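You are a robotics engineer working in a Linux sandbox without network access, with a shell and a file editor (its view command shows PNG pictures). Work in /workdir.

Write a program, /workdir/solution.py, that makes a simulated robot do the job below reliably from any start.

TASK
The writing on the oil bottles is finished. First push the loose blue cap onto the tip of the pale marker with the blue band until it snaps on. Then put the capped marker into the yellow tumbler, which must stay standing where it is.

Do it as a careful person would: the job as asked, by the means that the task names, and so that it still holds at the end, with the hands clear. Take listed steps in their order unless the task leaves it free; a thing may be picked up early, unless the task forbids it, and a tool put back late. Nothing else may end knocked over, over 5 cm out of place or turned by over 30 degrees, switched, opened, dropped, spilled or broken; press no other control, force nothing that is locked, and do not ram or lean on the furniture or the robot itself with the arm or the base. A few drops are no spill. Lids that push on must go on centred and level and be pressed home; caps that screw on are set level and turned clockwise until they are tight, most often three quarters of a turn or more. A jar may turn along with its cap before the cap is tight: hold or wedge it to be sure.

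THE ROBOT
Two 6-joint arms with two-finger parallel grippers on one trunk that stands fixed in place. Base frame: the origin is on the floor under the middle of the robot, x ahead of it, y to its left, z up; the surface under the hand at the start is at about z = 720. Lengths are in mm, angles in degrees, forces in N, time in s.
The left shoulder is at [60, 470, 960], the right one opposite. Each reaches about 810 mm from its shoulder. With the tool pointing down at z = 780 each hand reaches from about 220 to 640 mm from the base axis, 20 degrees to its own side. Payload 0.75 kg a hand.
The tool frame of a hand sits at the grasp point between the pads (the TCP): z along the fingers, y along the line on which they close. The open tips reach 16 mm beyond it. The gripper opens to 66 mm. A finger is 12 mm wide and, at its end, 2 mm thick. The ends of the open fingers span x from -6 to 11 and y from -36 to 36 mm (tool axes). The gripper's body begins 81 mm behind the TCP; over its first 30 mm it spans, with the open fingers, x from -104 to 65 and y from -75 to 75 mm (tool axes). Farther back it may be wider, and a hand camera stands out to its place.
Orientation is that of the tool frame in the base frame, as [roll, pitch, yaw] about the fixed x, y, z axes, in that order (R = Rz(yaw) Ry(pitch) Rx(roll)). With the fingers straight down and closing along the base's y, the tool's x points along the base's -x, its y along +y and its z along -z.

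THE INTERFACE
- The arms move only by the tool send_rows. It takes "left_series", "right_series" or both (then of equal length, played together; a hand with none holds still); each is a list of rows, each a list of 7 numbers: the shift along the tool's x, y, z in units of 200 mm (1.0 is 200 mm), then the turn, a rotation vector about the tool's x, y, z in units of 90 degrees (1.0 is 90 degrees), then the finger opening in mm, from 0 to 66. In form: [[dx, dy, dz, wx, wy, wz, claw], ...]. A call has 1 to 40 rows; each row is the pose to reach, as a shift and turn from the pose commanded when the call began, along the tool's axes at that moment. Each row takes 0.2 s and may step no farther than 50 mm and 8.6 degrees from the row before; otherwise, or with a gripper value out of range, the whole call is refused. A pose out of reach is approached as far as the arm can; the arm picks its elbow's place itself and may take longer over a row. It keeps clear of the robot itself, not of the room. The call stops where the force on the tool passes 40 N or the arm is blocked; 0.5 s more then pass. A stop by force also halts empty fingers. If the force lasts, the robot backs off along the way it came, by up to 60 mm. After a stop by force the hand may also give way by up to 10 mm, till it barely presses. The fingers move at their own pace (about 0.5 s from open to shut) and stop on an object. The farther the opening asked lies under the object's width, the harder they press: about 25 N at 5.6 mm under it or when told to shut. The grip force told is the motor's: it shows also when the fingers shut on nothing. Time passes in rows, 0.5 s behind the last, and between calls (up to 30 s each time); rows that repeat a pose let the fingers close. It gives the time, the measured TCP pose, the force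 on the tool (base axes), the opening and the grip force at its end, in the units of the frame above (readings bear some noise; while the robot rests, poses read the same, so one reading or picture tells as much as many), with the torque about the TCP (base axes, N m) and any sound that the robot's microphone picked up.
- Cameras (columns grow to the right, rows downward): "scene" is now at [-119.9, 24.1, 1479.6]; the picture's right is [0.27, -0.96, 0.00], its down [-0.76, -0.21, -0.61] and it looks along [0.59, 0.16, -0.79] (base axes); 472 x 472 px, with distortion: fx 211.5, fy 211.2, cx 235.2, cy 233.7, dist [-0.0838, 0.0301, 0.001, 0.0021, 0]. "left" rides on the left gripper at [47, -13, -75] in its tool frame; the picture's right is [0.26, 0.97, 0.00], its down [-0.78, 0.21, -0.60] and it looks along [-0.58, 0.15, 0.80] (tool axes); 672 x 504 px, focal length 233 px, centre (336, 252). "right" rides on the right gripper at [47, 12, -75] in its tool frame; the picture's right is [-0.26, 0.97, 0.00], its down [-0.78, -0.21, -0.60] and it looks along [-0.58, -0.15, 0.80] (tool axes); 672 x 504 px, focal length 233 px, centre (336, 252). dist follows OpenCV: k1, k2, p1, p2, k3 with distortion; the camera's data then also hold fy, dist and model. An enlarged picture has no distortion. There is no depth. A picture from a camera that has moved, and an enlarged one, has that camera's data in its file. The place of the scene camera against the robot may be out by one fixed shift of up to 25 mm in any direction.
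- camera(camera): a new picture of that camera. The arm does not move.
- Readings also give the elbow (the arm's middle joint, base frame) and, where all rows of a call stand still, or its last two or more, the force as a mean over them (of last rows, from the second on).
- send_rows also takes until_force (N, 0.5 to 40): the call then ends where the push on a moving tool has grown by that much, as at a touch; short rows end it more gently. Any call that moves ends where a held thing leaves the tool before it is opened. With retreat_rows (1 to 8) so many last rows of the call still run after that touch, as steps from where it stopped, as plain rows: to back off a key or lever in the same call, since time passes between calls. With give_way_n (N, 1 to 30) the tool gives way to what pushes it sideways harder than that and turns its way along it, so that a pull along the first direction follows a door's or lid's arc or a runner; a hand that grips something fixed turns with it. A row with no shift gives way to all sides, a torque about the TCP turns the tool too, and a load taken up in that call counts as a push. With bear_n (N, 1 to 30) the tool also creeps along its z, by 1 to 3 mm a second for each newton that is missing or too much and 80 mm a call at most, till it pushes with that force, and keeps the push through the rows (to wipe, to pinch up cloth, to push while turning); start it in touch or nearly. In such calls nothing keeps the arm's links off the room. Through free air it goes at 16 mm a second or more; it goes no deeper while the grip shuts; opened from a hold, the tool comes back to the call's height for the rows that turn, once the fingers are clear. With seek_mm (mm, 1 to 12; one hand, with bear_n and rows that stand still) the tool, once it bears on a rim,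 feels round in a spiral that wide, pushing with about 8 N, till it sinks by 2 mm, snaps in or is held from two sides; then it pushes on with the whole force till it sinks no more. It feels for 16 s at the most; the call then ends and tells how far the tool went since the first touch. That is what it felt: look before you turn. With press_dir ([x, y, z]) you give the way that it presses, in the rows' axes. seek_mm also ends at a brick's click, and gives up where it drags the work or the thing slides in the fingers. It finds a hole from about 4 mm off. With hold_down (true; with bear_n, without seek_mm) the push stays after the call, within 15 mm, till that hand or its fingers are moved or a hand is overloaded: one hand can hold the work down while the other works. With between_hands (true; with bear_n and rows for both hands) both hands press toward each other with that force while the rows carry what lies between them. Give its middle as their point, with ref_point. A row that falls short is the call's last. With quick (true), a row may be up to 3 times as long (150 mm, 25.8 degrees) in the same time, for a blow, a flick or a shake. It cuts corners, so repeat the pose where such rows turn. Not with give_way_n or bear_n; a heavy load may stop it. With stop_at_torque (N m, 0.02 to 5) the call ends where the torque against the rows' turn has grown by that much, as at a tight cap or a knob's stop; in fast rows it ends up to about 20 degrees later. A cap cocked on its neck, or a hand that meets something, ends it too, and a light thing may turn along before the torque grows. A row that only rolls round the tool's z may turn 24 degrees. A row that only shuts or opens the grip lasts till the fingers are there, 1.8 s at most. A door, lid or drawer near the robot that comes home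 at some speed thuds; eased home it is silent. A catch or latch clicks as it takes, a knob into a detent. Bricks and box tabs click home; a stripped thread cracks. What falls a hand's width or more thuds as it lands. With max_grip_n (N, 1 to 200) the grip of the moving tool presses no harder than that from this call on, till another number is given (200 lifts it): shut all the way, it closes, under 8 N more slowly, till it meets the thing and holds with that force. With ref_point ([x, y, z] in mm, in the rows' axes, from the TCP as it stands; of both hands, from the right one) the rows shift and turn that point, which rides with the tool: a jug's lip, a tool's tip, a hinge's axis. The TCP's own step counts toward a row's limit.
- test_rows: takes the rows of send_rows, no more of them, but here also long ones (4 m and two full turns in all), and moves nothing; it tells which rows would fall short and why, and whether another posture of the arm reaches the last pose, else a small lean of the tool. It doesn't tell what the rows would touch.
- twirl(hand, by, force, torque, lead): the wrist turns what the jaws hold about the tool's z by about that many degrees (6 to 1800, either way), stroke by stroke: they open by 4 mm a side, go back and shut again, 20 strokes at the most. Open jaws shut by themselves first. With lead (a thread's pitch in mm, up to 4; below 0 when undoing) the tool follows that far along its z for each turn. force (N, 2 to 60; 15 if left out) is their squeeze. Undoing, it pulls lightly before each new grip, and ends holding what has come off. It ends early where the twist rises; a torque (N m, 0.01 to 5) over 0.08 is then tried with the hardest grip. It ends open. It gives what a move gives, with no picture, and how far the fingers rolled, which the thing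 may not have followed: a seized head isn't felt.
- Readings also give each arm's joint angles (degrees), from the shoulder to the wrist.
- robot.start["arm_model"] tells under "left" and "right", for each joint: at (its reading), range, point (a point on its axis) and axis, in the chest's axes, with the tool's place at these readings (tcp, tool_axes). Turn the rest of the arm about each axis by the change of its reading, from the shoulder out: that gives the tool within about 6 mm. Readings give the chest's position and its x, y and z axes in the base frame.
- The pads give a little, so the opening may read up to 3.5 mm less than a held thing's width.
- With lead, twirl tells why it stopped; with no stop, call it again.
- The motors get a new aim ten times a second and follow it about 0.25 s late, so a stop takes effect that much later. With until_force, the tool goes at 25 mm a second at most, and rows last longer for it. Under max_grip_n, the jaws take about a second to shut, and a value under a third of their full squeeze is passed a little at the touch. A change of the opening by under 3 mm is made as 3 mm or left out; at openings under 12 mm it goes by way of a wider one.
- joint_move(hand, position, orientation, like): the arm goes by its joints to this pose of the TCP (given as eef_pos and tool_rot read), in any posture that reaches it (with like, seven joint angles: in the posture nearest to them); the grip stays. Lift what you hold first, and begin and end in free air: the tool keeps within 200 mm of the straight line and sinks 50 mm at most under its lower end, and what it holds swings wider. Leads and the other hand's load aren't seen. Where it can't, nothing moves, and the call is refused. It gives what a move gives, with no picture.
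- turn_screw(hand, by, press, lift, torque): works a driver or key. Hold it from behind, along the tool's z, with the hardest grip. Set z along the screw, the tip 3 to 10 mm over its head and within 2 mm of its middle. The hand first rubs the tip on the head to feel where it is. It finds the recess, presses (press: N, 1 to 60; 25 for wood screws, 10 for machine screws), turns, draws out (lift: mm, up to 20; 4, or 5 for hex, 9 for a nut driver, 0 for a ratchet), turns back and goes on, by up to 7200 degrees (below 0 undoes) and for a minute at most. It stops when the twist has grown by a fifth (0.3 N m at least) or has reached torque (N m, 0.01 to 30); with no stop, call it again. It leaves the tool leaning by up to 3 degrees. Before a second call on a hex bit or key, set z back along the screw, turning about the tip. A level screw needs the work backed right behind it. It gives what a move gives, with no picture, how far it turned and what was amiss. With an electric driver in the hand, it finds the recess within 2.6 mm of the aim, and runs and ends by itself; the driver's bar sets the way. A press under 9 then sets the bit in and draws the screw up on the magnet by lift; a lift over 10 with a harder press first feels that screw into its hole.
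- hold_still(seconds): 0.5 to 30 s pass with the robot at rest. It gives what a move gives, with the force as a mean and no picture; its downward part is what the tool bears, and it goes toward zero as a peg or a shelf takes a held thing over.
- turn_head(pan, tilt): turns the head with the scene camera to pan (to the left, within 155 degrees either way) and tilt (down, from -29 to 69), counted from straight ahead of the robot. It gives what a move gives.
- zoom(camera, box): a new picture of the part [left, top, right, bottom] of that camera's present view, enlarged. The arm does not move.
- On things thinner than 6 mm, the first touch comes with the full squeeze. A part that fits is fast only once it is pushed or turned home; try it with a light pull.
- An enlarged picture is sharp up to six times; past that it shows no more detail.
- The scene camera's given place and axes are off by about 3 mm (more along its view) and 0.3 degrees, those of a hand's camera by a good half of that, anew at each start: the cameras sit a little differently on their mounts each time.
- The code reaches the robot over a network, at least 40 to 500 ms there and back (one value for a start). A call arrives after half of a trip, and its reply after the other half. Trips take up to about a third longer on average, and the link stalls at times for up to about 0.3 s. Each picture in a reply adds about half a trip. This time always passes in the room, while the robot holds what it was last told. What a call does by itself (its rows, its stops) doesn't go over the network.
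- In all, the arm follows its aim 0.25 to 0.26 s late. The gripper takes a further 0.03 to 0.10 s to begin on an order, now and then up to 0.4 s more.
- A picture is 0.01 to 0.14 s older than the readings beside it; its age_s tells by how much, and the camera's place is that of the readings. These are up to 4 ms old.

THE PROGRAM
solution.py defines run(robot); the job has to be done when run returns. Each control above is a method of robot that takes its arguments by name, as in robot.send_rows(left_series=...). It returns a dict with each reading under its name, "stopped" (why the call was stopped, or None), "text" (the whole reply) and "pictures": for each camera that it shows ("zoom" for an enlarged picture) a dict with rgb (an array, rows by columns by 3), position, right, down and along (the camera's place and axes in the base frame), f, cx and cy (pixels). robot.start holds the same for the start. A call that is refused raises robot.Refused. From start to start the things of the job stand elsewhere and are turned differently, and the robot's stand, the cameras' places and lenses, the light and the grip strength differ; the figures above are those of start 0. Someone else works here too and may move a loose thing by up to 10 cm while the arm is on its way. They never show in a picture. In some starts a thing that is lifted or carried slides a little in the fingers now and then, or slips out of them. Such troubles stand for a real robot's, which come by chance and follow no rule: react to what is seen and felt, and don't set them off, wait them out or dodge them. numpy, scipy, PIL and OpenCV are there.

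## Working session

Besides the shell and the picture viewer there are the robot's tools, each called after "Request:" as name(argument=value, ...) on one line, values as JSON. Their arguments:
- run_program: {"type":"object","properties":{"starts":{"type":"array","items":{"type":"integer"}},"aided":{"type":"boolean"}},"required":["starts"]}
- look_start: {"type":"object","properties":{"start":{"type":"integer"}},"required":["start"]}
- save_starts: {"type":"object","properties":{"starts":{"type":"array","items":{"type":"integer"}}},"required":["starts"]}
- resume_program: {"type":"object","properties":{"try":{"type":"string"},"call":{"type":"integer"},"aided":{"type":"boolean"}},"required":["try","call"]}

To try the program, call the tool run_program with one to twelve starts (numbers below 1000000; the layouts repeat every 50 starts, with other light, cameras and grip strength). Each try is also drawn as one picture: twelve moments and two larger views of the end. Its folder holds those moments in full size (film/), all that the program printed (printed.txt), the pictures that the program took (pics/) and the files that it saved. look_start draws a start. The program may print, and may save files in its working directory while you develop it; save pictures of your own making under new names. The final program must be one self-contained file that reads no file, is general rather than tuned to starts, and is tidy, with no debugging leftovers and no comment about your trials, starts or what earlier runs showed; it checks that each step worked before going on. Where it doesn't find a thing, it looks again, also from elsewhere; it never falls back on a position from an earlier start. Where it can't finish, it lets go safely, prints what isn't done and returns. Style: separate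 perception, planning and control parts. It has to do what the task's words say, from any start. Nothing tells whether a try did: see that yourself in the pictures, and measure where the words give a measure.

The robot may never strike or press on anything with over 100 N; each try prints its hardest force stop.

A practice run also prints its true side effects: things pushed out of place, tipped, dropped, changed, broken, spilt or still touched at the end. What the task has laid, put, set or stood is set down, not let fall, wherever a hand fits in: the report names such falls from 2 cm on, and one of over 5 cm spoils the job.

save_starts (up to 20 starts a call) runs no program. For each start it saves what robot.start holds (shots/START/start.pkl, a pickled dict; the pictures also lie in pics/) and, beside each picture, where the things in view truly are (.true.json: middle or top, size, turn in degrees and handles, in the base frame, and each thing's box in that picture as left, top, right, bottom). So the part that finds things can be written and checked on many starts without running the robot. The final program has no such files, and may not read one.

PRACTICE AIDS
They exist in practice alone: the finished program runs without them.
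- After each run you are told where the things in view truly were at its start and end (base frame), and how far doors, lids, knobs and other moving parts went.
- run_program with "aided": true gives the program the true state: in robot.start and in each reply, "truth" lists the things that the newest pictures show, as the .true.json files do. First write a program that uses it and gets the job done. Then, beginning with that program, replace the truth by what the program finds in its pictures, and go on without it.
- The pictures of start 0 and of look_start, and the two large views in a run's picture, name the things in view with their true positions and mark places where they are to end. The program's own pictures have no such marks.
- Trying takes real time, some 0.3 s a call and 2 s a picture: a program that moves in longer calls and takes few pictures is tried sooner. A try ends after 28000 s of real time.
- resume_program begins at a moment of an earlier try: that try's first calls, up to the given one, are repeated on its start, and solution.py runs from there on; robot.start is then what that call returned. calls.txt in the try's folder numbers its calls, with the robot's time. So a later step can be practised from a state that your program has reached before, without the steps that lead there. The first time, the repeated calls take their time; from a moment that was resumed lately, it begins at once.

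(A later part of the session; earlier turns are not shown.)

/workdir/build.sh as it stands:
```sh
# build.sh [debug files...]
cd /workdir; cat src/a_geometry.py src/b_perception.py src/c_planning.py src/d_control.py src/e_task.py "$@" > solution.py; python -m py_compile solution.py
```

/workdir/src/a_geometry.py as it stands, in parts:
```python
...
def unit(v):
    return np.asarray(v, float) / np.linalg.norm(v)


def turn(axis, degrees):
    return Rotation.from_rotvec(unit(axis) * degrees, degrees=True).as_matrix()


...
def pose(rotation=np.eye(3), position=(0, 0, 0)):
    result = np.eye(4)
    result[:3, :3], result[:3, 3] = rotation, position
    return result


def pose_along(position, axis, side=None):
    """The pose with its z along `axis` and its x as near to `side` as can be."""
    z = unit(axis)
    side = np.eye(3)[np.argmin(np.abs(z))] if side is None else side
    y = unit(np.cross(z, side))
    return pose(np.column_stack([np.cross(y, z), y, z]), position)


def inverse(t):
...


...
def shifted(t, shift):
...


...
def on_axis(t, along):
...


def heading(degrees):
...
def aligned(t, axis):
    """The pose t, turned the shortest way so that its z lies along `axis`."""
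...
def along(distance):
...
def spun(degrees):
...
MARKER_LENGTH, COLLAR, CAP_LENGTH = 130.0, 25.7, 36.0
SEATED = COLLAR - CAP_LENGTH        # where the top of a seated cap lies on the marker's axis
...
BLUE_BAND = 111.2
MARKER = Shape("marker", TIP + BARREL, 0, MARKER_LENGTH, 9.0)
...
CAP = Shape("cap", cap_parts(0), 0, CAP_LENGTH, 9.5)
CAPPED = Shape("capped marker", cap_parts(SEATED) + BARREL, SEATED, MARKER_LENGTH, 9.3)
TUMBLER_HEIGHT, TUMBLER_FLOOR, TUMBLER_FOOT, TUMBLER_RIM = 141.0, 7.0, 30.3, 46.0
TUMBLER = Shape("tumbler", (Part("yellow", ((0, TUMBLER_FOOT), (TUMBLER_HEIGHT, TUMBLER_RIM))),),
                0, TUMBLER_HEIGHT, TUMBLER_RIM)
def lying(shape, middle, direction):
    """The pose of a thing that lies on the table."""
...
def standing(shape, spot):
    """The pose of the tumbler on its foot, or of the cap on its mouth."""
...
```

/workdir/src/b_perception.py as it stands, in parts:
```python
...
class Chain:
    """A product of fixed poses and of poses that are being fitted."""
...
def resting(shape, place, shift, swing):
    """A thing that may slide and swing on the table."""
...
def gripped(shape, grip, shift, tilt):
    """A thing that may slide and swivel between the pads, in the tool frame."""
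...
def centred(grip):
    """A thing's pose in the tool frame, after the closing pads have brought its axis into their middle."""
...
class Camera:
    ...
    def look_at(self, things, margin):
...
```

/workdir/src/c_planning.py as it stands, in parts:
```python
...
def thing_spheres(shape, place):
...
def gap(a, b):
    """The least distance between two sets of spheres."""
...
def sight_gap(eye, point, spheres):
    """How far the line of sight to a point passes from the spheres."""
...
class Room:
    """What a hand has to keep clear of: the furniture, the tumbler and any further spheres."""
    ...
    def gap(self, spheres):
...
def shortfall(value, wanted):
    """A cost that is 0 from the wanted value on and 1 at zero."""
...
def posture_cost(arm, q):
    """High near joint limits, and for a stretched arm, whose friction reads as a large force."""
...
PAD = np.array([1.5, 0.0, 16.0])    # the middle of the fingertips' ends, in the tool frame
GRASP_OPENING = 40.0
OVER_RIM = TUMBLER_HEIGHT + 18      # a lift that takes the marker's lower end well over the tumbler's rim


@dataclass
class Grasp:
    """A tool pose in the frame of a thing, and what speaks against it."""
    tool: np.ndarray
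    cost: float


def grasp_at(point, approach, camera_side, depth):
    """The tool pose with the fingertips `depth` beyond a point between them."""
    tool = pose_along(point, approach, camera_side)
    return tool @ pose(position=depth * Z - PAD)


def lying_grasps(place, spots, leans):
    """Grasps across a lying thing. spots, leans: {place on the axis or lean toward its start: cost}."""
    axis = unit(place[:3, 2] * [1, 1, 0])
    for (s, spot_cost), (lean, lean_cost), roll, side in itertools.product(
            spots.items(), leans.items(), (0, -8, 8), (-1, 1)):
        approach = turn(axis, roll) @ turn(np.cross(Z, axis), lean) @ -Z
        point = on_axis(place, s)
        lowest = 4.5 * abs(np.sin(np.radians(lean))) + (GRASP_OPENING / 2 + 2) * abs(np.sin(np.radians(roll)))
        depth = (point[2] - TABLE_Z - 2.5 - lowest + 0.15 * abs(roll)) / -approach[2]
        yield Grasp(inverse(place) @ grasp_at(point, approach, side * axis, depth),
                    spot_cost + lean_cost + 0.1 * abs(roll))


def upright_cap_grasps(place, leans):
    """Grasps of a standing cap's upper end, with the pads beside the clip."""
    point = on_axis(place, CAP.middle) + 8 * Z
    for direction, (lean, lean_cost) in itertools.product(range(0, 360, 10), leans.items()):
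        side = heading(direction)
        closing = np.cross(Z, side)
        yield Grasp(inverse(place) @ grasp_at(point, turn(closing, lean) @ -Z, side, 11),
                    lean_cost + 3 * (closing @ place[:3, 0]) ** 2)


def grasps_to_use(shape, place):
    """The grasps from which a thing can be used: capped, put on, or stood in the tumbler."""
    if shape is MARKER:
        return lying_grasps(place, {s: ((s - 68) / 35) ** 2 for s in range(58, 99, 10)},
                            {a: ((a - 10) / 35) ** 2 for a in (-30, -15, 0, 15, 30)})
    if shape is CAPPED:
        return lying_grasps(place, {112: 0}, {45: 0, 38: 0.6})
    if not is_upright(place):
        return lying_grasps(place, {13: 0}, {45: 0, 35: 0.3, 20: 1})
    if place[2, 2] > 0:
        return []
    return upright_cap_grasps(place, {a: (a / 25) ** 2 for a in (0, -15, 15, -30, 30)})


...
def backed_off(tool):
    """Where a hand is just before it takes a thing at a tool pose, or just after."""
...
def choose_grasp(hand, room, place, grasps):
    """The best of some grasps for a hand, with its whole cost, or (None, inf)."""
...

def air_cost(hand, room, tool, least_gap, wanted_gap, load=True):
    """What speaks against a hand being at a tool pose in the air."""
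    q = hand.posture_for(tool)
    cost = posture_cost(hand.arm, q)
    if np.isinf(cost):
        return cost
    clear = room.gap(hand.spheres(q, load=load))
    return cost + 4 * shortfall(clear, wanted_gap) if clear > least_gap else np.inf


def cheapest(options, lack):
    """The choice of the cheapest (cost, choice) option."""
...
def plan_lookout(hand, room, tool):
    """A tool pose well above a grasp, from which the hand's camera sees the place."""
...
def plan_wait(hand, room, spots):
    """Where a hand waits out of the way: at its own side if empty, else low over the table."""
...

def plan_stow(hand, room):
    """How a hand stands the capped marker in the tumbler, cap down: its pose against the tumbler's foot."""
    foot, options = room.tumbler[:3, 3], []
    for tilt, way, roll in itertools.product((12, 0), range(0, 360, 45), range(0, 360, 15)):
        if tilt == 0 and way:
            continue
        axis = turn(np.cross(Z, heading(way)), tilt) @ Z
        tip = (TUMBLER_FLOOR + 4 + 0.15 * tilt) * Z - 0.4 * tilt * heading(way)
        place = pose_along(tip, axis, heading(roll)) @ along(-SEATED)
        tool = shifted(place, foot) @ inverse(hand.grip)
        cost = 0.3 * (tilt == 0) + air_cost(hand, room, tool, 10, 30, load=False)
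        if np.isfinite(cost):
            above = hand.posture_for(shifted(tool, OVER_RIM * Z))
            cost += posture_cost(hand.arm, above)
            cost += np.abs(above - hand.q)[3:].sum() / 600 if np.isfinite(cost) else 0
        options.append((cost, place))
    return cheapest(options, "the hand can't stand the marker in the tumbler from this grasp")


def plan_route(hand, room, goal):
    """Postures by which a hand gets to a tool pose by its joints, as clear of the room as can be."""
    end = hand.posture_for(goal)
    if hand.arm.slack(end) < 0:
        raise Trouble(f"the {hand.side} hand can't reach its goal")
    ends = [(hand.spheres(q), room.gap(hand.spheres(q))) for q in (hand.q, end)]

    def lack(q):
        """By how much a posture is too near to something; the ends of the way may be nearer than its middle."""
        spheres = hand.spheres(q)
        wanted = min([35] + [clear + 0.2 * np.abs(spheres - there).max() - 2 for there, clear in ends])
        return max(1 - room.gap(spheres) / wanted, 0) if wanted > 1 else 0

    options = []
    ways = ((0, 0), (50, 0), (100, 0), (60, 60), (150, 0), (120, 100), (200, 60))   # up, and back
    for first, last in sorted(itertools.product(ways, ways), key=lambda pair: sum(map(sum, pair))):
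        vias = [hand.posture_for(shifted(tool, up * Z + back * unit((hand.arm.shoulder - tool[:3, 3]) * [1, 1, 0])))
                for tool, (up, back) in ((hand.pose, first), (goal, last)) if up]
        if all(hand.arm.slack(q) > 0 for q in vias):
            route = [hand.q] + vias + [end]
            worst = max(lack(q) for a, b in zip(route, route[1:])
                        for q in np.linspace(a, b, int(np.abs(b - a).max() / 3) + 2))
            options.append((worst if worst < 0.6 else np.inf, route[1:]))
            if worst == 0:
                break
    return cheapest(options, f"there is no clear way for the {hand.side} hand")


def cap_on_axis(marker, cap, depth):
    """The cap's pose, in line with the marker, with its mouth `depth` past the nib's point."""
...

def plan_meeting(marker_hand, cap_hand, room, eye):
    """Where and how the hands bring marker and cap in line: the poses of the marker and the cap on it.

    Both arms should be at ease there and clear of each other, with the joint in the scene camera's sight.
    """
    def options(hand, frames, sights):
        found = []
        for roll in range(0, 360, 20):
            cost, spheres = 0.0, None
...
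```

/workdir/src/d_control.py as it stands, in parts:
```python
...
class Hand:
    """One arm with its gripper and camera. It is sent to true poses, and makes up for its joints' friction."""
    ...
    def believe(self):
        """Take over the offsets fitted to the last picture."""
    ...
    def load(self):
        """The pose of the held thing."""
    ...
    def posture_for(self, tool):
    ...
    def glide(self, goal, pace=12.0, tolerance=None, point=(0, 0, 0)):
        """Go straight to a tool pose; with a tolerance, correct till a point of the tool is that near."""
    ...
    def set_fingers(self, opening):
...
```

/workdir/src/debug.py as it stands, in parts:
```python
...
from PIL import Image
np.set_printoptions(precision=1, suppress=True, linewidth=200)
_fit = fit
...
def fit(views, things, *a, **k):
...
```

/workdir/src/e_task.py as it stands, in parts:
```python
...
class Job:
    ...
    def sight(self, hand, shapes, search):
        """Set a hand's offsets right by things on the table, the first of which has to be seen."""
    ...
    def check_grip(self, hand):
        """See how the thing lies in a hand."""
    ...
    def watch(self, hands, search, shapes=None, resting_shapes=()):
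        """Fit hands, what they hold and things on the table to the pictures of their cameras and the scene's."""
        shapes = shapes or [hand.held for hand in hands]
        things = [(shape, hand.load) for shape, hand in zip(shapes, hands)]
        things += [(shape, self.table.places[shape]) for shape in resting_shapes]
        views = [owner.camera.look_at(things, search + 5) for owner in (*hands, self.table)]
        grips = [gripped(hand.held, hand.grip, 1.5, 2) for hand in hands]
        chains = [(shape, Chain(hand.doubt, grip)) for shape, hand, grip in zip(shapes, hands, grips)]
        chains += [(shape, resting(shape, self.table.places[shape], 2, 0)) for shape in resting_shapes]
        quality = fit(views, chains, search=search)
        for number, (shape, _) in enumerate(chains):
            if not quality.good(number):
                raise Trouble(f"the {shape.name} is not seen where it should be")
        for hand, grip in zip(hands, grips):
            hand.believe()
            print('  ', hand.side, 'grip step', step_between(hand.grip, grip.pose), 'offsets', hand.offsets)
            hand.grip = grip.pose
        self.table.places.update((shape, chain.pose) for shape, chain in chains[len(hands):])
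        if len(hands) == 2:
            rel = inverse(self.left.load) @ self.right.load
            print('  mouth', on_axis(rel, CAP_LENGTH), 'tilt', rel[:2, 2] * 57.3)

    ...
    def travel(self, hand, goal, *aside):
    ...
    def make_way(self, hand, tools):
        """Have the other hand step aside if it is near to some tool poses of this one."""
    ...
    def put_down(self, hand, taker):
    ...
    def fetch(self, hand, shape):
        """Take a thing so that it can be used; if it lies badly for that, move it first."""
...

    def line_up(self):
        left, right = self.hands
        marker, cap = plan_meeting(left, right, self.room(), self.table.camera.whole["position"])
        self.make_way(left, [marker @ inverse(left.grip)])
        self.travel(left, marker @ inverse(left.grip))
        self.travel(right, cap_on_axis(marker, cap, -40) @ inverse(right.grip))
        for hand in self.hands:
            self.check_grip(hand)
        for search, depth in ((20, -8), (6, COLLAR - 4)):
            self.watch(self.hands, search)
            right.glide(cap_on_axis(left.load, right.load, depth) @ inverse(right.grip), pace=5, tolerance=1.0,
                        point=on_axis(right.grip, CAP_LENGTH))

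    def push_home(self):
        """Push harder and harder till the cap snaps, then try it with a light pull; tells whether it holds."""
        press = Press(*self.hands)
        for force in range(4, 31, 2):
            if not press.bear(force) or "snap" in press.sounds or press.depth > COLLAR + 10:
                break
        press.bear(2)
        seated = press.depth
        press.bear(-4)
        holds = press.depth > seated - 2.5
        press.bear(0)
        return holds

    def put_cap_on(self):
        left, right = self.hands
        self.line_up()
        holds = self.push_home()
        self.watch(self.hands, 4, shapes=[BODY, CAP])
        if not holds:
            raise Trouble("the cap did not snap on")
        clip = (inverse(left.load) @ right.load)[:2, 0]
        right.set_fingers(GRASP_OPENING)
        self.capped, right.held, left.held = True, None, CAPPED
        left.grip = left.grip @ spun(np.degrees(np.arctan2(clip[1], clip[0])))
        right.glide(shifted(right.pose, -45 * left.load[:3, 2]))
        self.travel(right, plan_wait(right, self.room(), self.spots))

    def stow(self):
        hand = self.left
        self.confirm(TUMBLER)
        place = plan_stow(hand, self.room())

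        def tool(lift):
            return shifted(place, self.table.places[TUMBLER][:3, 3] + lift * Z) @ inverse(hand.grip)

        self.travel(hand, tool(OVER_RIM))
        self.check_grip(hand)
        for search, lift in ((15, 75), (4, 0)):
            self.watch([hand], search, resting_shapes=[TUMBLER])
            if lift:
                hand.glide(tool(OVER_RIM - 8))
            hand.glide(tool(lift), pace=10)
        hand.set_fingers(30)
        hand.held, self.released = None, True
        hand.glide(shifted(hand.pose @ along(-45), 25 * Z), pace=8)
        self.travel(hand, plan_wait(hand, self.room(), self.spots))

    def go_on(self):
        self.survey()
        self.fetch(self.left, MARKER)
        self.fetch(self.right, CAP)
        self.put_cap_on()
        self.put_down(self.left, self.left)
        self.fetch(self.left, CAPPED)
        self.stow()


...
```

```bash
cd /workdir && python - <<'EOF'
p='src/c_planning.py';s=open(p).read()
s=s.replace('''    """The grasps from which a thing can be used: capped, put on, or stood in the tumbler."""''','''    """The grasps that leave free what is needed: the marker's tip, the cap's mouth, the capped marker's rear."""''')
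s=s.replace('''        return lying_grasps(place, {112: 0}, {45: 0, 38: 0.6})''','''        return lying_grasps(place, {55: 0, 42: 0.2, 68: 0.3}, {a: (a / 35) ** 2 for a in (-40, -20, 0, 20)})''')
s=s.replace('''def air_cost(hand, room, tool, least_gap, wanted_gap, load=True):''','''def air_cost(hand, room, tool, least_gap, wanted_gap):''').replace('clear = room.gap(hand.spheres(q, load=load))','clear = room.gap(hand.spheres(q))')
s=s.replace('''GRASP_OPENING = 40.0
''','''GRASP_OPENING, RELEASE_OPENING = 40.0, 30.0
''')
a=s.index('def plan_stow');b=s.index('def plan_route')
s=s[:a]+'''def stow_options(hand, room, grip):
    """Ways to stand the capped marker in the tumbler, cap down: (cost, its pose against the tumbler's foot)."""
    for (tilt, way), roll in itertools.product([(0, 0)] + [(10, a) for a in range(0, 360, 30)], range(0, 360, 15)):
        axis = turn(np.cross(Z, heading(way)), tilt) @ Z
        tip = (TUMBLER_FLOOR + 4 + 0.15 * tilt) * Z - 0.6 * tilt * heading(way)
        place = pose_along(tip, axis, heading(roll)) @ along(-SEATED)
        tool = shifted(place, room.tumbler[:3, 3]) @ inverse(grip)
        low, high = hand.posture_for(tool), hand.posture_for(shifted(tool, OVER_RIM * Z))
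        cost = (posture_cost(hand.arm, low) + posture_cost(hand.arm, high)) / 2 + 0.2 * (tilt == 0)
        if np.isfinite(cost):
            clear = room.gap(hand.spheres(low, RELEASE_OPENING, load=False))
            if clear > 7:
                yield cost + 2 * shortfall(clear, 20) + np.abs(high - hand.q)[3:].sum() / 600, place


def plan_stow(hand, room):
    return cheapest(stow_options(hand, room, hand.grip), "the hand can't stand the marker in the tumbler")


def plan_end_grip(hand, room):
    """The grip on the marker's rear end from which a hand best stands it in the tumbler."""
    options = []
    for lean in (0, 15, 30):
        grip = inverse(grasp_at((MARKER_LENGTH - 14) * Z, turn(Y, lean) @ -Z, -X, 10))
        options += [(cost + lean / 100, grip) for cost, _ in stow_options(hand, room, grip)]
    return cheapest(options, "the tumbler is out of reach")


'''+s[b:]
a=s.index('def plan_meeting')
s=s[:a]+'''@dataclass
class Role:
    """A hand's part in a meeting: the marker's pose in its tool frame once the hands have met,
    and how far from there along the marker's axis it begins."""
    hand: object
    grip: np.ndarray
    start: float = 0.0


def plan_meeting(roles, room, eye):
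    """Where and how two hands meet on the marker's axis: their tool poses when they have met.

    Both arms should be at ease there and clear of each other, with the marker in the scene camera's sight.
    """
    def options(role, marker):
        hand, found = role.hand, []
        for roll in range(0, 360, 20):
            tool = marker @ spun(roll) @ inverse(role.grip)
            postures = [hand.posture_for(shifted(tool, s * marker[:3, 2])) for s in (0, role.start)]
            cost = np.mean([posture_cost(hand.arm, q) for q in postures])
            if np.isinf(cost):
                continue
            spheres, begin = (hand.spheres(q, load=False) for q in postures)
            clear = min(room.gap(spheres), room.gap(begin))
            if clear > 25:
                cost += 4 * shortfall(clear, 60) + np.abs(postures[0] - hand.q)[3:].sum() / 400
                cost += sum(weight * shortfall(max(sight_gap(eye, on_axis(marker, s), spheres), 0), 22)
                            for s, weight in ((-10, 1), (15, 2), (BLUE_BAND, 0.7)))
                downward = -unit(on_axis(marker, COLLAR) - (tool @ hand.mount)[:3, 3])[2]
                found.append((cost + 1.5 * shortfall(max(downward, 0), 0.4), tool, spheres))
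        return sorted(found, key=lambda option: option[0])[:3]

    best, least = None, np.inf
    for z, x, y, direction, slope in itertools.product((800, 850, 900, 960), (310, 370), (-140, -80, -20, 40),
                                                       (70, 90, 110), (0, 20)):
        cost = (z - 800) / 150 + abs(direction - 90) / 80 + slope / 100
        marker = pose_along([x, y, z], turn(np.cross(Z, heading(direction)), -slope) @ heading(direction), Z)
        if cost >= least or room.gap(thing_spheres(CAPPED, marker)) < 40:
            continue
        first = options(roles[0], marker)
        if not first or cost + first[0][0] >= least:
            continue
        for (cost_a, tool_a, a), (cost_b, tool_b, b) in itertools.product(first, options(roles[1], marker)):
            apart = gap(a, b)
            total = cost + cost_a + cost_b + 3 * shortfall(apart, 30)
            if apart > 10 and total < least:
                best, least = (tool_a, tool_b), total
    return cheapest([(least, best)], "there is no place where the hands can meet")
'''
open(p,'w').write(s)

p='src/e_task.py';s=open(p).read()
a=s.index('    def line_up');b=s.index('    def push_home')
s=s[:a]+'''    def meet(self, still, coming):
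        """Bring two hands to where they begin a meeting."""
        here, there = plan_meeting([still, coming], self.room(), self.table.camera.whole["position"])
        self.make_way(still.hand, [here])
        self.travel(still.hand, here)
        self.travel(coming.hand, shifted(there, coming.start * (here @ still.grip)[:3, 2]))

    def line_up(self):
        left, right = self.hands
        self.meet(Role(left, left.grip), Role(right, right.grip @ along(-SEATED), -COLLAR - 40))
        for hand in self.hands:
            self.check_grip(hand)
        for search, depth in ((20, -8), (6, COLLAR - 4)):
            self.watch(self.hands, search)
            right.glide(cap_on_axis(left.load, right.load, depth) @ inverse(right.grip), pace=5, tolerance=1.0,
                        point=on_axis(right.grip, CAP_LENGTH))

'''+s[b:]
a=s.index('        clip = (inverse');b=s.index('    def stow')
s=s[:a]+'''        marker = left.load
        left.set_fingers(GRASP_OPENING)
        self.capped, left.held, right.held = True, None, CAPPED
        right.grip = inverse(right.pose) @ pose(aligned(right.load, marker[:3, 2])[:3, :3], marker[:3, 3])
        left.glide(left.pose @ along(-55))

    def hand_over(self):
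        """The left hand takes the capped marker out of the right one, by its rear end."""
        left, right = self.hands
        grip = plan_end_grip(left, self.room())
        left.opening = GRASP_OPENING
        self.meet(Role(right, right.grip), Role(left, grip, 60))
        self.check_grip(right)

        def tool(distance):
            marker = right.load @ along(distance)
            return pose(aligned(left.pose @ grip, marker[:3, 2])[:3, :3], marker[:3, 3]) @ inverse(grip)

        for search, distance in ((20, 30), (6, 0)):
            self.watch(self.hands, search)
            left.glide(tool(distance), pace=8, tolerance=1.0, point=PAD)
        left.set_fingers(0)
        left.held, left.grip = CAPPED, centred(inverse(left.pose) @ right.load)
        self.check_grip(left)
        right.set_fingers(GRASP_OPENING)
        right.held = None
        right.glide(right.pose @ along(-50))
        self.travel(right, plan_wait(right, self.room(), self.spots))

'''+s[b:]
s=s.replace('''        hand.set_fingers(30)''','''        hand.set_fingers(RELEASE_OPENING)''')
s=s.replace('''        hand.glide(shifted(hand.pose @ along(-45), 25 * Z), pace=8)''','''        hand.glide(shifted(hand.pose @ along(-45), 20 * Z), pace=8)''')
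s=s.replace('''        self.put_down(self.left, self.left)
        self.fetch(self.left, CAPPED)
''','''        self.hand_over()
''')
a=s.index('        shapes = shapes or');b=s.index('        quality = fit(views, chains, search=search)')
s=s[:a]+'''        holders = [hand for hand in hands if hand.held]
        shapes = shapes or [hand.held for hand in holders]
        things = [(shape, hand.load) for shape, hand in zip(shapes, holders)]
        things += [(shape, self.table.places[shape]) for shape in resting_shapes]
        views = [owner.camera.look_at(things, search + 5) for owner in (*hands, self.table)]
        grips = [gripped(hand.held, hand.grip, 1.5, 2) for hand in holders]
        chains = [(shape, Chain(hand.doubt, grip)) for shape, hand, grip in zip(shapes, holders, grips)]
        chains += [(shape, resting(shape, self.table.places[shape], 2, 0)) for shape in resting_shapes]
'''+s[b:]
s=s.replace('''        for hand, grip in zip(hands, grips):
            hand.believe()
''','''        for hand in hands:
            hand.believe()
        for hand, grip in zip(holders, grips):
''').replace('chains[len(hands):]','chains[len(holders):]').replace('if len(hands) == 2:','if len(holders) == 2:')
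open(p,'w').write(s)
EOF
cat > tmp/e12.py <<'EOF'
exec(open('/workdir/dev.py').read())
import time
class Fake:
    def joint_move(s,**k): return s.start
for s in range(20):
    r=Fake();r.start=pickle.load(open(f'/workdir/shots/{s}/start.pkl','rb'));eye=r.start['pictures']['scene']['position']
    T={o['name']:np.array(o['centre']) for o in json.load(open(f'/workdir/shots/{s}/pics/000_scene.true.json'))['things']}
    L,R=Hand(r,'left'),Hand(r,'right')
    room=Room(standing(TUMBLER,T['yellow tumbler']))
    mk=lying(MARKER,T['blue marker'],88);cap=pose_along(T['blue marker cap']+[0,0,18],-Z,-Y)
    spots=[p+[x,0] for p in np.linspace(T['blue marker'][:2],T['blue marker cap'][:2],4) for x in (-45,0,45)]
    t=time.time()
    g,c=choose_grasp(L,room,mk,grasps_to_use(MARKER,mk));g2,c2=choose_grasp(R,room,cap,grasps_to_use(CAP,cap))
    tool=mk@g.tool;lo=plan_lookout(L,room,tool);L.q=L.posture_for(lo);plan_route(L,room,backed_off(tool))
    print(s,T['yellow tumbler'][:2],'mk %.1f'%c,'s=%.0f'%g.tool[2,3],'cap %.1f'%c2,end=' ')
    L.q=L.posture_for(backed_off(tool));R.q=R.posture_for(cap@g2.tool);L.held,L.grip,R.held,R.grip=MARKER,inverse(g.tool),CAP,inverse(g2.tool);L.width=R.width=18
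    a,b=plan_meeting([Role(L,L.grip),Role(R,R.grip@along(-SEATED),-66)],room,eye)
    n=len(plan_route(L,room,a));L.q=L.posture_for(a);R.q=R.posture_for(b);print(n,'meet',L.load[:3,3],L.load[:3,2].round(1),end=' ')
    L.held,R.held,R.grip=None,CAPPED,R.grip@along(-SEATED);L.q=L.posture_for(a@along(-55));L.width=40
    grip=plan_end_grip(L,room)
    b,a=plan_meeting([Role(R,R.grip),Role(L,grip,60)],room,eye)
    print('gap %.0f'%gap(R.spheres(R.posture_for(b)),L.spheres(L.q)),end=' ')
    R.q=R.posture_for(b);n=len(plan_route(L,Room(room.tumbler,R.spheres(R.q)),shifted(a,60*R.load[:3,2])))
    L.q=L.posture_for(a);L.held,L.grip,L.width=CAPPED,grip,18
    print('over',n,L.load[:3,3],L.load[:3,2].round(1),grip[:3,2].round(1),L.q.round(),end=' ')
    st=plan_stow(L,room);tl=shifted(st,room.tumbler[:3,3])@inverse(L.grip)
    rt=plan_route(L,room,shifted(tl,OVER_RIM*Z))
    print('stow',tl[:3,2].round(1),rt[-1].round(),len(rt),'gap %.0f'%room.gap(L.spheres(L.posture_for(tl),30,load=False)),'%.1fs'%(time.time()-t))
EOF
sed -i 's/linewidth=200/linewidth=250/' dev.py; python tmp/e12.py | sed 's/  */ /g; s/\. / /g'; bash build.sh src/debug.py
```

```text
0 [386 231.] mk 0.0 s=69 cap 0.0 1 meet [370 -20 900.] [0 1 0.] gap 72 over 2 [ 370 -140 960.] [ 0.3 0.9 -0 ] [ 0 0 -1.] [-36 49 72 -99 76 -18.] stow [ 0 0 -1.] [-36 9 86 0 85 -21.] 2 gap 19 5.0s
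1 [451 284.] mk 0.0 s=69 cap 0.0 1 meet [370 40 900.] [ 0 1 -0.] gap 170 over 2 [ 310 -140 850.] [-0 1 -0.] [ 0 0 -1.] [ -49 47 109 -136 72 43.] stow [ 0 0 -1.] [-26 15 78 0 88 49.] 2 gap 19 5.4s
2 [322 296.] mk 0.0 s=69 cap 0.0 1 meet [370 40 900.] [0 1 0.] gap 81 over 2 [370 -80 900.] [ 0.3 0.9 -0 ] [ 0 0 -1.] [-30 51 83 -97 82 -6.] stow [ 0 0 -1.] [-34 -8 106 0 82 -4.] 2 gap 19 5.3s
3 [362 287.] mk 0.0 s=69 cap 0.0 1 meet [370 40 900.] [ 0 1 -0.] gap 135 over 2 [ 310 -140 960.] [ 0 1 -0.] [ 0 0 -1.] [ -49 29 113 -132 62 13.] stow [ 0 0 -1.] [-31 -0 98 0 83 14.] 2 gap 19 5.4s
4 [519 144.] mk 0.2 s=59 cap 0.0 2 meet [370 40 900.] [-0 1 -0.] gap 44 over 3 [370 40 900.] [0 1 0.] [ 0 0 -1.] [ -19 34 124 -108 83 -1.] stow [ 0.2 -0.1 -1 ] [-36 34 48 1 88 -6.] 3 gap 12 4.4s
5 [389 240.] mk 0.0 s=69 cap 0.0 2 meet [370 40 900.] [0 1 0.] gap 116 over 2 [ 370 -140 960.] [0.3 0.9 0 ] [ 0 0 -1.] [-36 49 72 -98 76 -18.] stow [ 0 0 -1.] [-35 9 86 0 85 -20.] 2 gap 19 5.3s
6 [499 30.] mk 0.7 s=95 cap 0.0 2 meet [370 -20 900.] [0 1 0.] gap 38 over 3 [370 -20 900.] [0 1 0.] [ 0.5 0 -0.9] [-26 53 92 -98 102 28.] stow [ 0.4 -0.2 -0.9] [-48 36 50 10 66 160.] 3 gap 16 5.6s
7 [458 191.] mk 0.1 s=66 cap 0.0 2 meet [370 40 900.] [0 1 0.] gap 68 over 3 [310 40 900.] [ 0 1 -0.] [ 0 0 -1.] [ -23 30 136 -113 85 27.] stow [ 0 0 -1.] [-35 27 59 0 94 25.] 3 gap 19 4.8s
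8 [389 177.] mk 0.9 s=54 cap 1.0 2 meet [310 40 900.] [ 0 1 -0.] gap -9 over 2 [310 40 960.] [ 0 1 -0.] [ 0 0 -1.] [ -23 17 138 -111 80 -23.] stow [ 0 0 -1.] [-42 16 75 0 88 -27.] 3 gap 19 3.8s
9 [286 202.] mk 0.1 s=67 cap 0.0 1 meet [370 40 900.] [0 1 0.] gap 69 over 2 [370 -80 900.] [ 0.3 0.9 -0 ] [ 0 0 -1.] [-31 51 83 -97 82 -6.] stow [ 0 0 -1.] [-50 -1 98 0 83 -5.] 2 gap 19 4.3s
10 [432 225.] mk 0.1 s=69 cap 0.0 2 meet [370 40 900.] [ 0 1 -0.] gap 43 over 3 [310 40 960.] [0 1 0.] [ 0 0 -1.] [ -23 17 138 -111 80 -23.] stow [ 0 0 -1.] [-33 17 74 0 89 -18.] 3 gap 19 5.6s
11 [487 42.] mk 1.2 s=105 cap 0.0 2 meet [370 40 900.] [ 0 1 -0.] gap 38 over 3 [370 40 900.] [0 1 0.] [ 0.5 0 -0.9] [-19 50 99 -91 106 31.] stow [ 0.5 -0.1 -0.9] [-51 34 52 18 70 141.] 2 gap 16 5.6s
12 [366 201.] mk 0.1 s=67 cap 0.0 1 meet [310 -20 850.] [ 0 1 -0.] gap 26 over 3 [ 370 -140 960.] [ 0.3 0.9 -0 ] [ 0 0 -1.] [-36 49 73 -99 76 -38.] stow [ 0 0 -1.] [-41 10 85 0 85 -41.] 2 gap 19 4.5s
13 [457 116.] mk 1.1 s=54 cap 0.0 2 meet [310 40 900.] [-0.3 0.9 -0 ] gap 43 over 3 [370 40 900.] [ 0 1 -0.] [ 0 0 -1.] [ -19 34 124 -108 83 19.] stow [ 0.1 -0.2 -1 ] [-40 26 61 -3 84 20.] 3 gap 12 3.7s
14 [473 236.] mk 0.0 s=72 cap 0.0 1 meet [370 40 900.] [0 1 0.] gap 43 over 3 [310 40 960.] [ 0 1 -0.] [ 0 0 -1.] [ -23 17 138 -111 80 -4.] stow [ 0 0 -1.] [-30 24 64 0 92 0.] 2 gap 19 5.4s
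15 [365 243.] mk 0.0 s=69 cap 0.0 1 meet [370 40 900.] [-0 1 -0.] gap 137 over 2 [ 370 -140 900.] [0.3 0.9 0 ] [ 0 0 -1.] [ -36 56 71 -100 77 -12.] stow [ 0 0 -1.] [-37 5 92 0 84 -7.] 2 gap 19 5.4s
16 [489 99.] mk 5.3 s=53 cap 0.0 2 meet [310 40 900.] [-0.3 0.9 0 ] gap 31 over 3 [370 40 900.] [ 0 1 -0.] [ 0 0 -1.] [ -19 34 124 -108 83 19.] stow [ 0.1 -0.2 -1 ] [-39 36 44 -4 90 21.] 2 gap 12 4.1s
17 [306 307.] mk 0.2 s=69 cap 1.0 1 meet [370 -20 900.] [ 0 1 -0.] gap 35 over 3 [370 -80 900.] [0.3 0.9 0 ] [ 0 0 -1.] [-31 51 83 -97 82 -26.] stow [ 0 0 -1.] [-33 -11 110 0 82 -33.] 2 gap 19 5.7s
18 [502 200.] mk 0.2 s=56 cap 0.0 1 meet [370 40 900.] [0 1 0.] gap 44 over 2 [370 40 900.] [ 0 1 -0.] [ 0 0 -1.] [ -19 34 124 -108 83 -1.] stow [ 0.2 -0.1 -1 ] [-32 22 67 0 81 -2.] 3 gap 12 4.7s
19 [451 202.] mk 0.1 s=69 cap 0.0 2 meet [370 40 900.] [ 0 1 -0.] gap 43 over 3 [310 40 960.] [-0 1 -0.] [ 0 0 -1.] [ -23 17 138 -111 80 -4.] stow [ 0 0 -1.] [-34 24 64 0 92 -4.] 3 gap 19 5.2s
```

```bash
cd /workdir; ls; wc -l src/*; cat build.sh; cat src/a_geometry.py
```

```text
__pycache__
build.sh
build0.sh
dev.py
lib0.py
mkresume.py
pics
runs
shots
show.py
solution.py
src
start0
tmp
  162 src/a_geometry.py
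  485 src/b_perception.py
  394 src/c_planning.py
  202 src/d_control.py
   77 src/debug.py
  247 src/e_task.py
 1567 total
# build.sh [debug files...]
cd /workdir; cat src/a_geometry.py src/b_perception.py src/c_planning.py src/d_control.py src/e_task.py "$@" > solution.py; python -m py_compile solution.py
"""Cap the marker with two hands, then stand it in the yellow tumbler.

Lengths are in mm, angles in degrees, forces in N. A pose is a 4 x 4 matrix. The things are bodies
of revolution; the z axis of a thing's pose is its axis.
"""
import itertools
from dataclasses import dataclass

import cv2
import numpy as np
from scipy import ndimage
from scipy.spatial.transform import Rotation

# ======================================================================================
# Geometry and the shapes of the things
# ======================================================================================

X, Y, Z = np.eye(3)
TABLE_Z = 720.0


def unit(v):
    return np.asarray(v, float) / np.linalg.norm(v)


def turn(axis, degrees):
    return Rotation.from_rotvec(unit(axis) * degrees, degrees=True).as_matrix()


def angle_between(a, b):
    return float(np.degrees(np.arccos(np.clip(unit(a) @ unit(b), -1, 1))))


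def pose(rotation=np.eye(3), position=(0, 0, 0)):
    result = np.eye(4)
    result[:3, :3], result[:3, 3] = rotation, position
    return result


def pose_along(position, axis, side=None):
    """The pose with its z along `axis` and its x as near to `side` as can be."""
    z = unit(axis)
    side = np.eye(3)[np.argmin(np.abs(z))] if side is None else side
    y = unit(np.cross(z, side))
    return pose(np.column_stack([np.cross(y, z), y, z]), position)


def inverse(t):
    return pose(t[:3, :3].T, -t[:3, :3].T @ t[:3, 3])


def apply(t, points):
    return np.asarray(points, float) @ t[:3, :3].T + t[:3, 3]


def shifted(t, shift):
    return pose(t[:3, :3], t[:3, 3] + shift)


def twist(step):
    """The pose for a shift and a rotation vector, six numbers."""
    return pose(Rotation.from_rotvec(step[3:], degrees=True).as_matrix(), step[:3])


def step_between(a, b):
    """Shift and rotation vector from pose a to pose b, in the axes of a."""
    d = inverse(a) @ b
    return np.r_[d[:3, 3], Rotation.from_matrix(d[:3, :3]).as_rotvec(degrees=True)]


def on_axis(t, along):
    return t[:3, 3] + along * t[:3, 2]


def heading(degrees):
    return turn(Z, degrees) @ X


def aligned(t, axis):
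    """The pose t, turned the shortest way so that its z lies along `axis`."""
    return pose(turn(np.cross(t[:3, 2], axis) + 1e-9, angle_between(t[:3, 2], axis)) @ t[:3, :3], t[:3, 3])


def along(distance):
    return pose(position=distance * Z)


def spun(degrees):
    return pose(turn(Z, degrees))


@dataclass(frozen=True)
class Part:
    """A convex part of one colour: rings (place on the axis, radius), set off along x by `offset`."""
    colour: str
    rings: tuple
    offset: float = 0.0


@dataclass(frozen=True)
class Shape:
    name: str
    parts: tuple
    start: float
    end: float
    radius: float

    @property
    def middle(self):
        return (self.start + self.end) / 2

    @property
    def has_clip(self):
        return any(part.offset for part in self.parts)


def band(colour, start, end, radius=8.9):
    return Part(colour, ((start, radius), (end, radius)))


def cap_parts(top):
    return (Part("blue", ((top, 8.4), (top + 1.2, 8.9), (top + CAP_LENGTH, 9.5))),
            Part("blue", ((top + 2, 2.2), (top + 27, 2.2)), offset=9.9))


# The marker's axis runs from its nib to its rear end, the cap's from its top to its mouth.
MARKER_LENGTH, COLLAR, CAP_LENGTH = 130.0, 25.7, 36.0
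SEATED = COLLAR - CAP_LENGTH        # where the top of a seated cap lies on the marker's axis
TIP = (Part("blue", ((0, 0.7), (3, 2), (6.8, 2))), Part("dark", ((6.8, 3.1), (14, 3.8))),
       Part("dark", ((14, 3.8), (18.7, 6.45), (COLLAR, 6.45))))
BARREL = (band("pale", COLLAR, 31.0, 6.95), band("pale", 31.0, 103.3), band("green", 103.3, 106.3),
          band("pale", 106.3, 108.2), band("blue", 108.2, 114.2), band("pale", 114.2, 116.0),
          band("blue", 116.0, 117.4), band("pale", 117.4, MARKER_LENGTH))
BLUE_BAND = 111.2
MARKER = Shape("marker", TIP + BARREL, 0, MARKER_LENGTH, 9.0)
BODY = Shape("marker's body", BARREL, COLLAR, MARKER_LENGTH, 9.0)
CAP = Shape("cap", cap_parts(0), 0, CAP_LENGTH, 9.5)
CAPPED = Shape("capped marker", cap_parts(SEATED) + BARREL, SEATED, MARKER_LENGTH, 9.3)
TUMBLER_HEIGHT, TUMBLER_FLOOR, TUMBLER_FOOT, TUMBLER_RIM = 141.0, 7.0, 30.3, 46.0
TUMBLER = Shape("tumbler", (Part("yellow", ((0, TUMBLER_FOOT), (TUMBLER_HEIGHT, TUMBLER_RIM))),),
                0, TUMBLER_HEIGHT, TUMBLER_RIM)


def lying(shape, middle, direction):
    """The pose of a thing that lies on the table."""
    axis = heading(direction)
    return pose_along(np.r_[middle[:2], TABLE_Z + shape.radius] - shape.middle * axis, axis, Z)


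def standing(shape, spot):
    """The pose of the tumbler on its foot, or of the cap on its mouth."""
    if shape is CAP:
        return pose_along(np.r_[spot[:2], TABLE_Z + CAP_LENGTH], -Z)
    return pose(position=np.r_[spot[:2], TABLE_Z])


def is_upright(place):
    return abs(place[2, 2]) > 0.7


class Trouble(Exception):
    """A step did not work out."""
```

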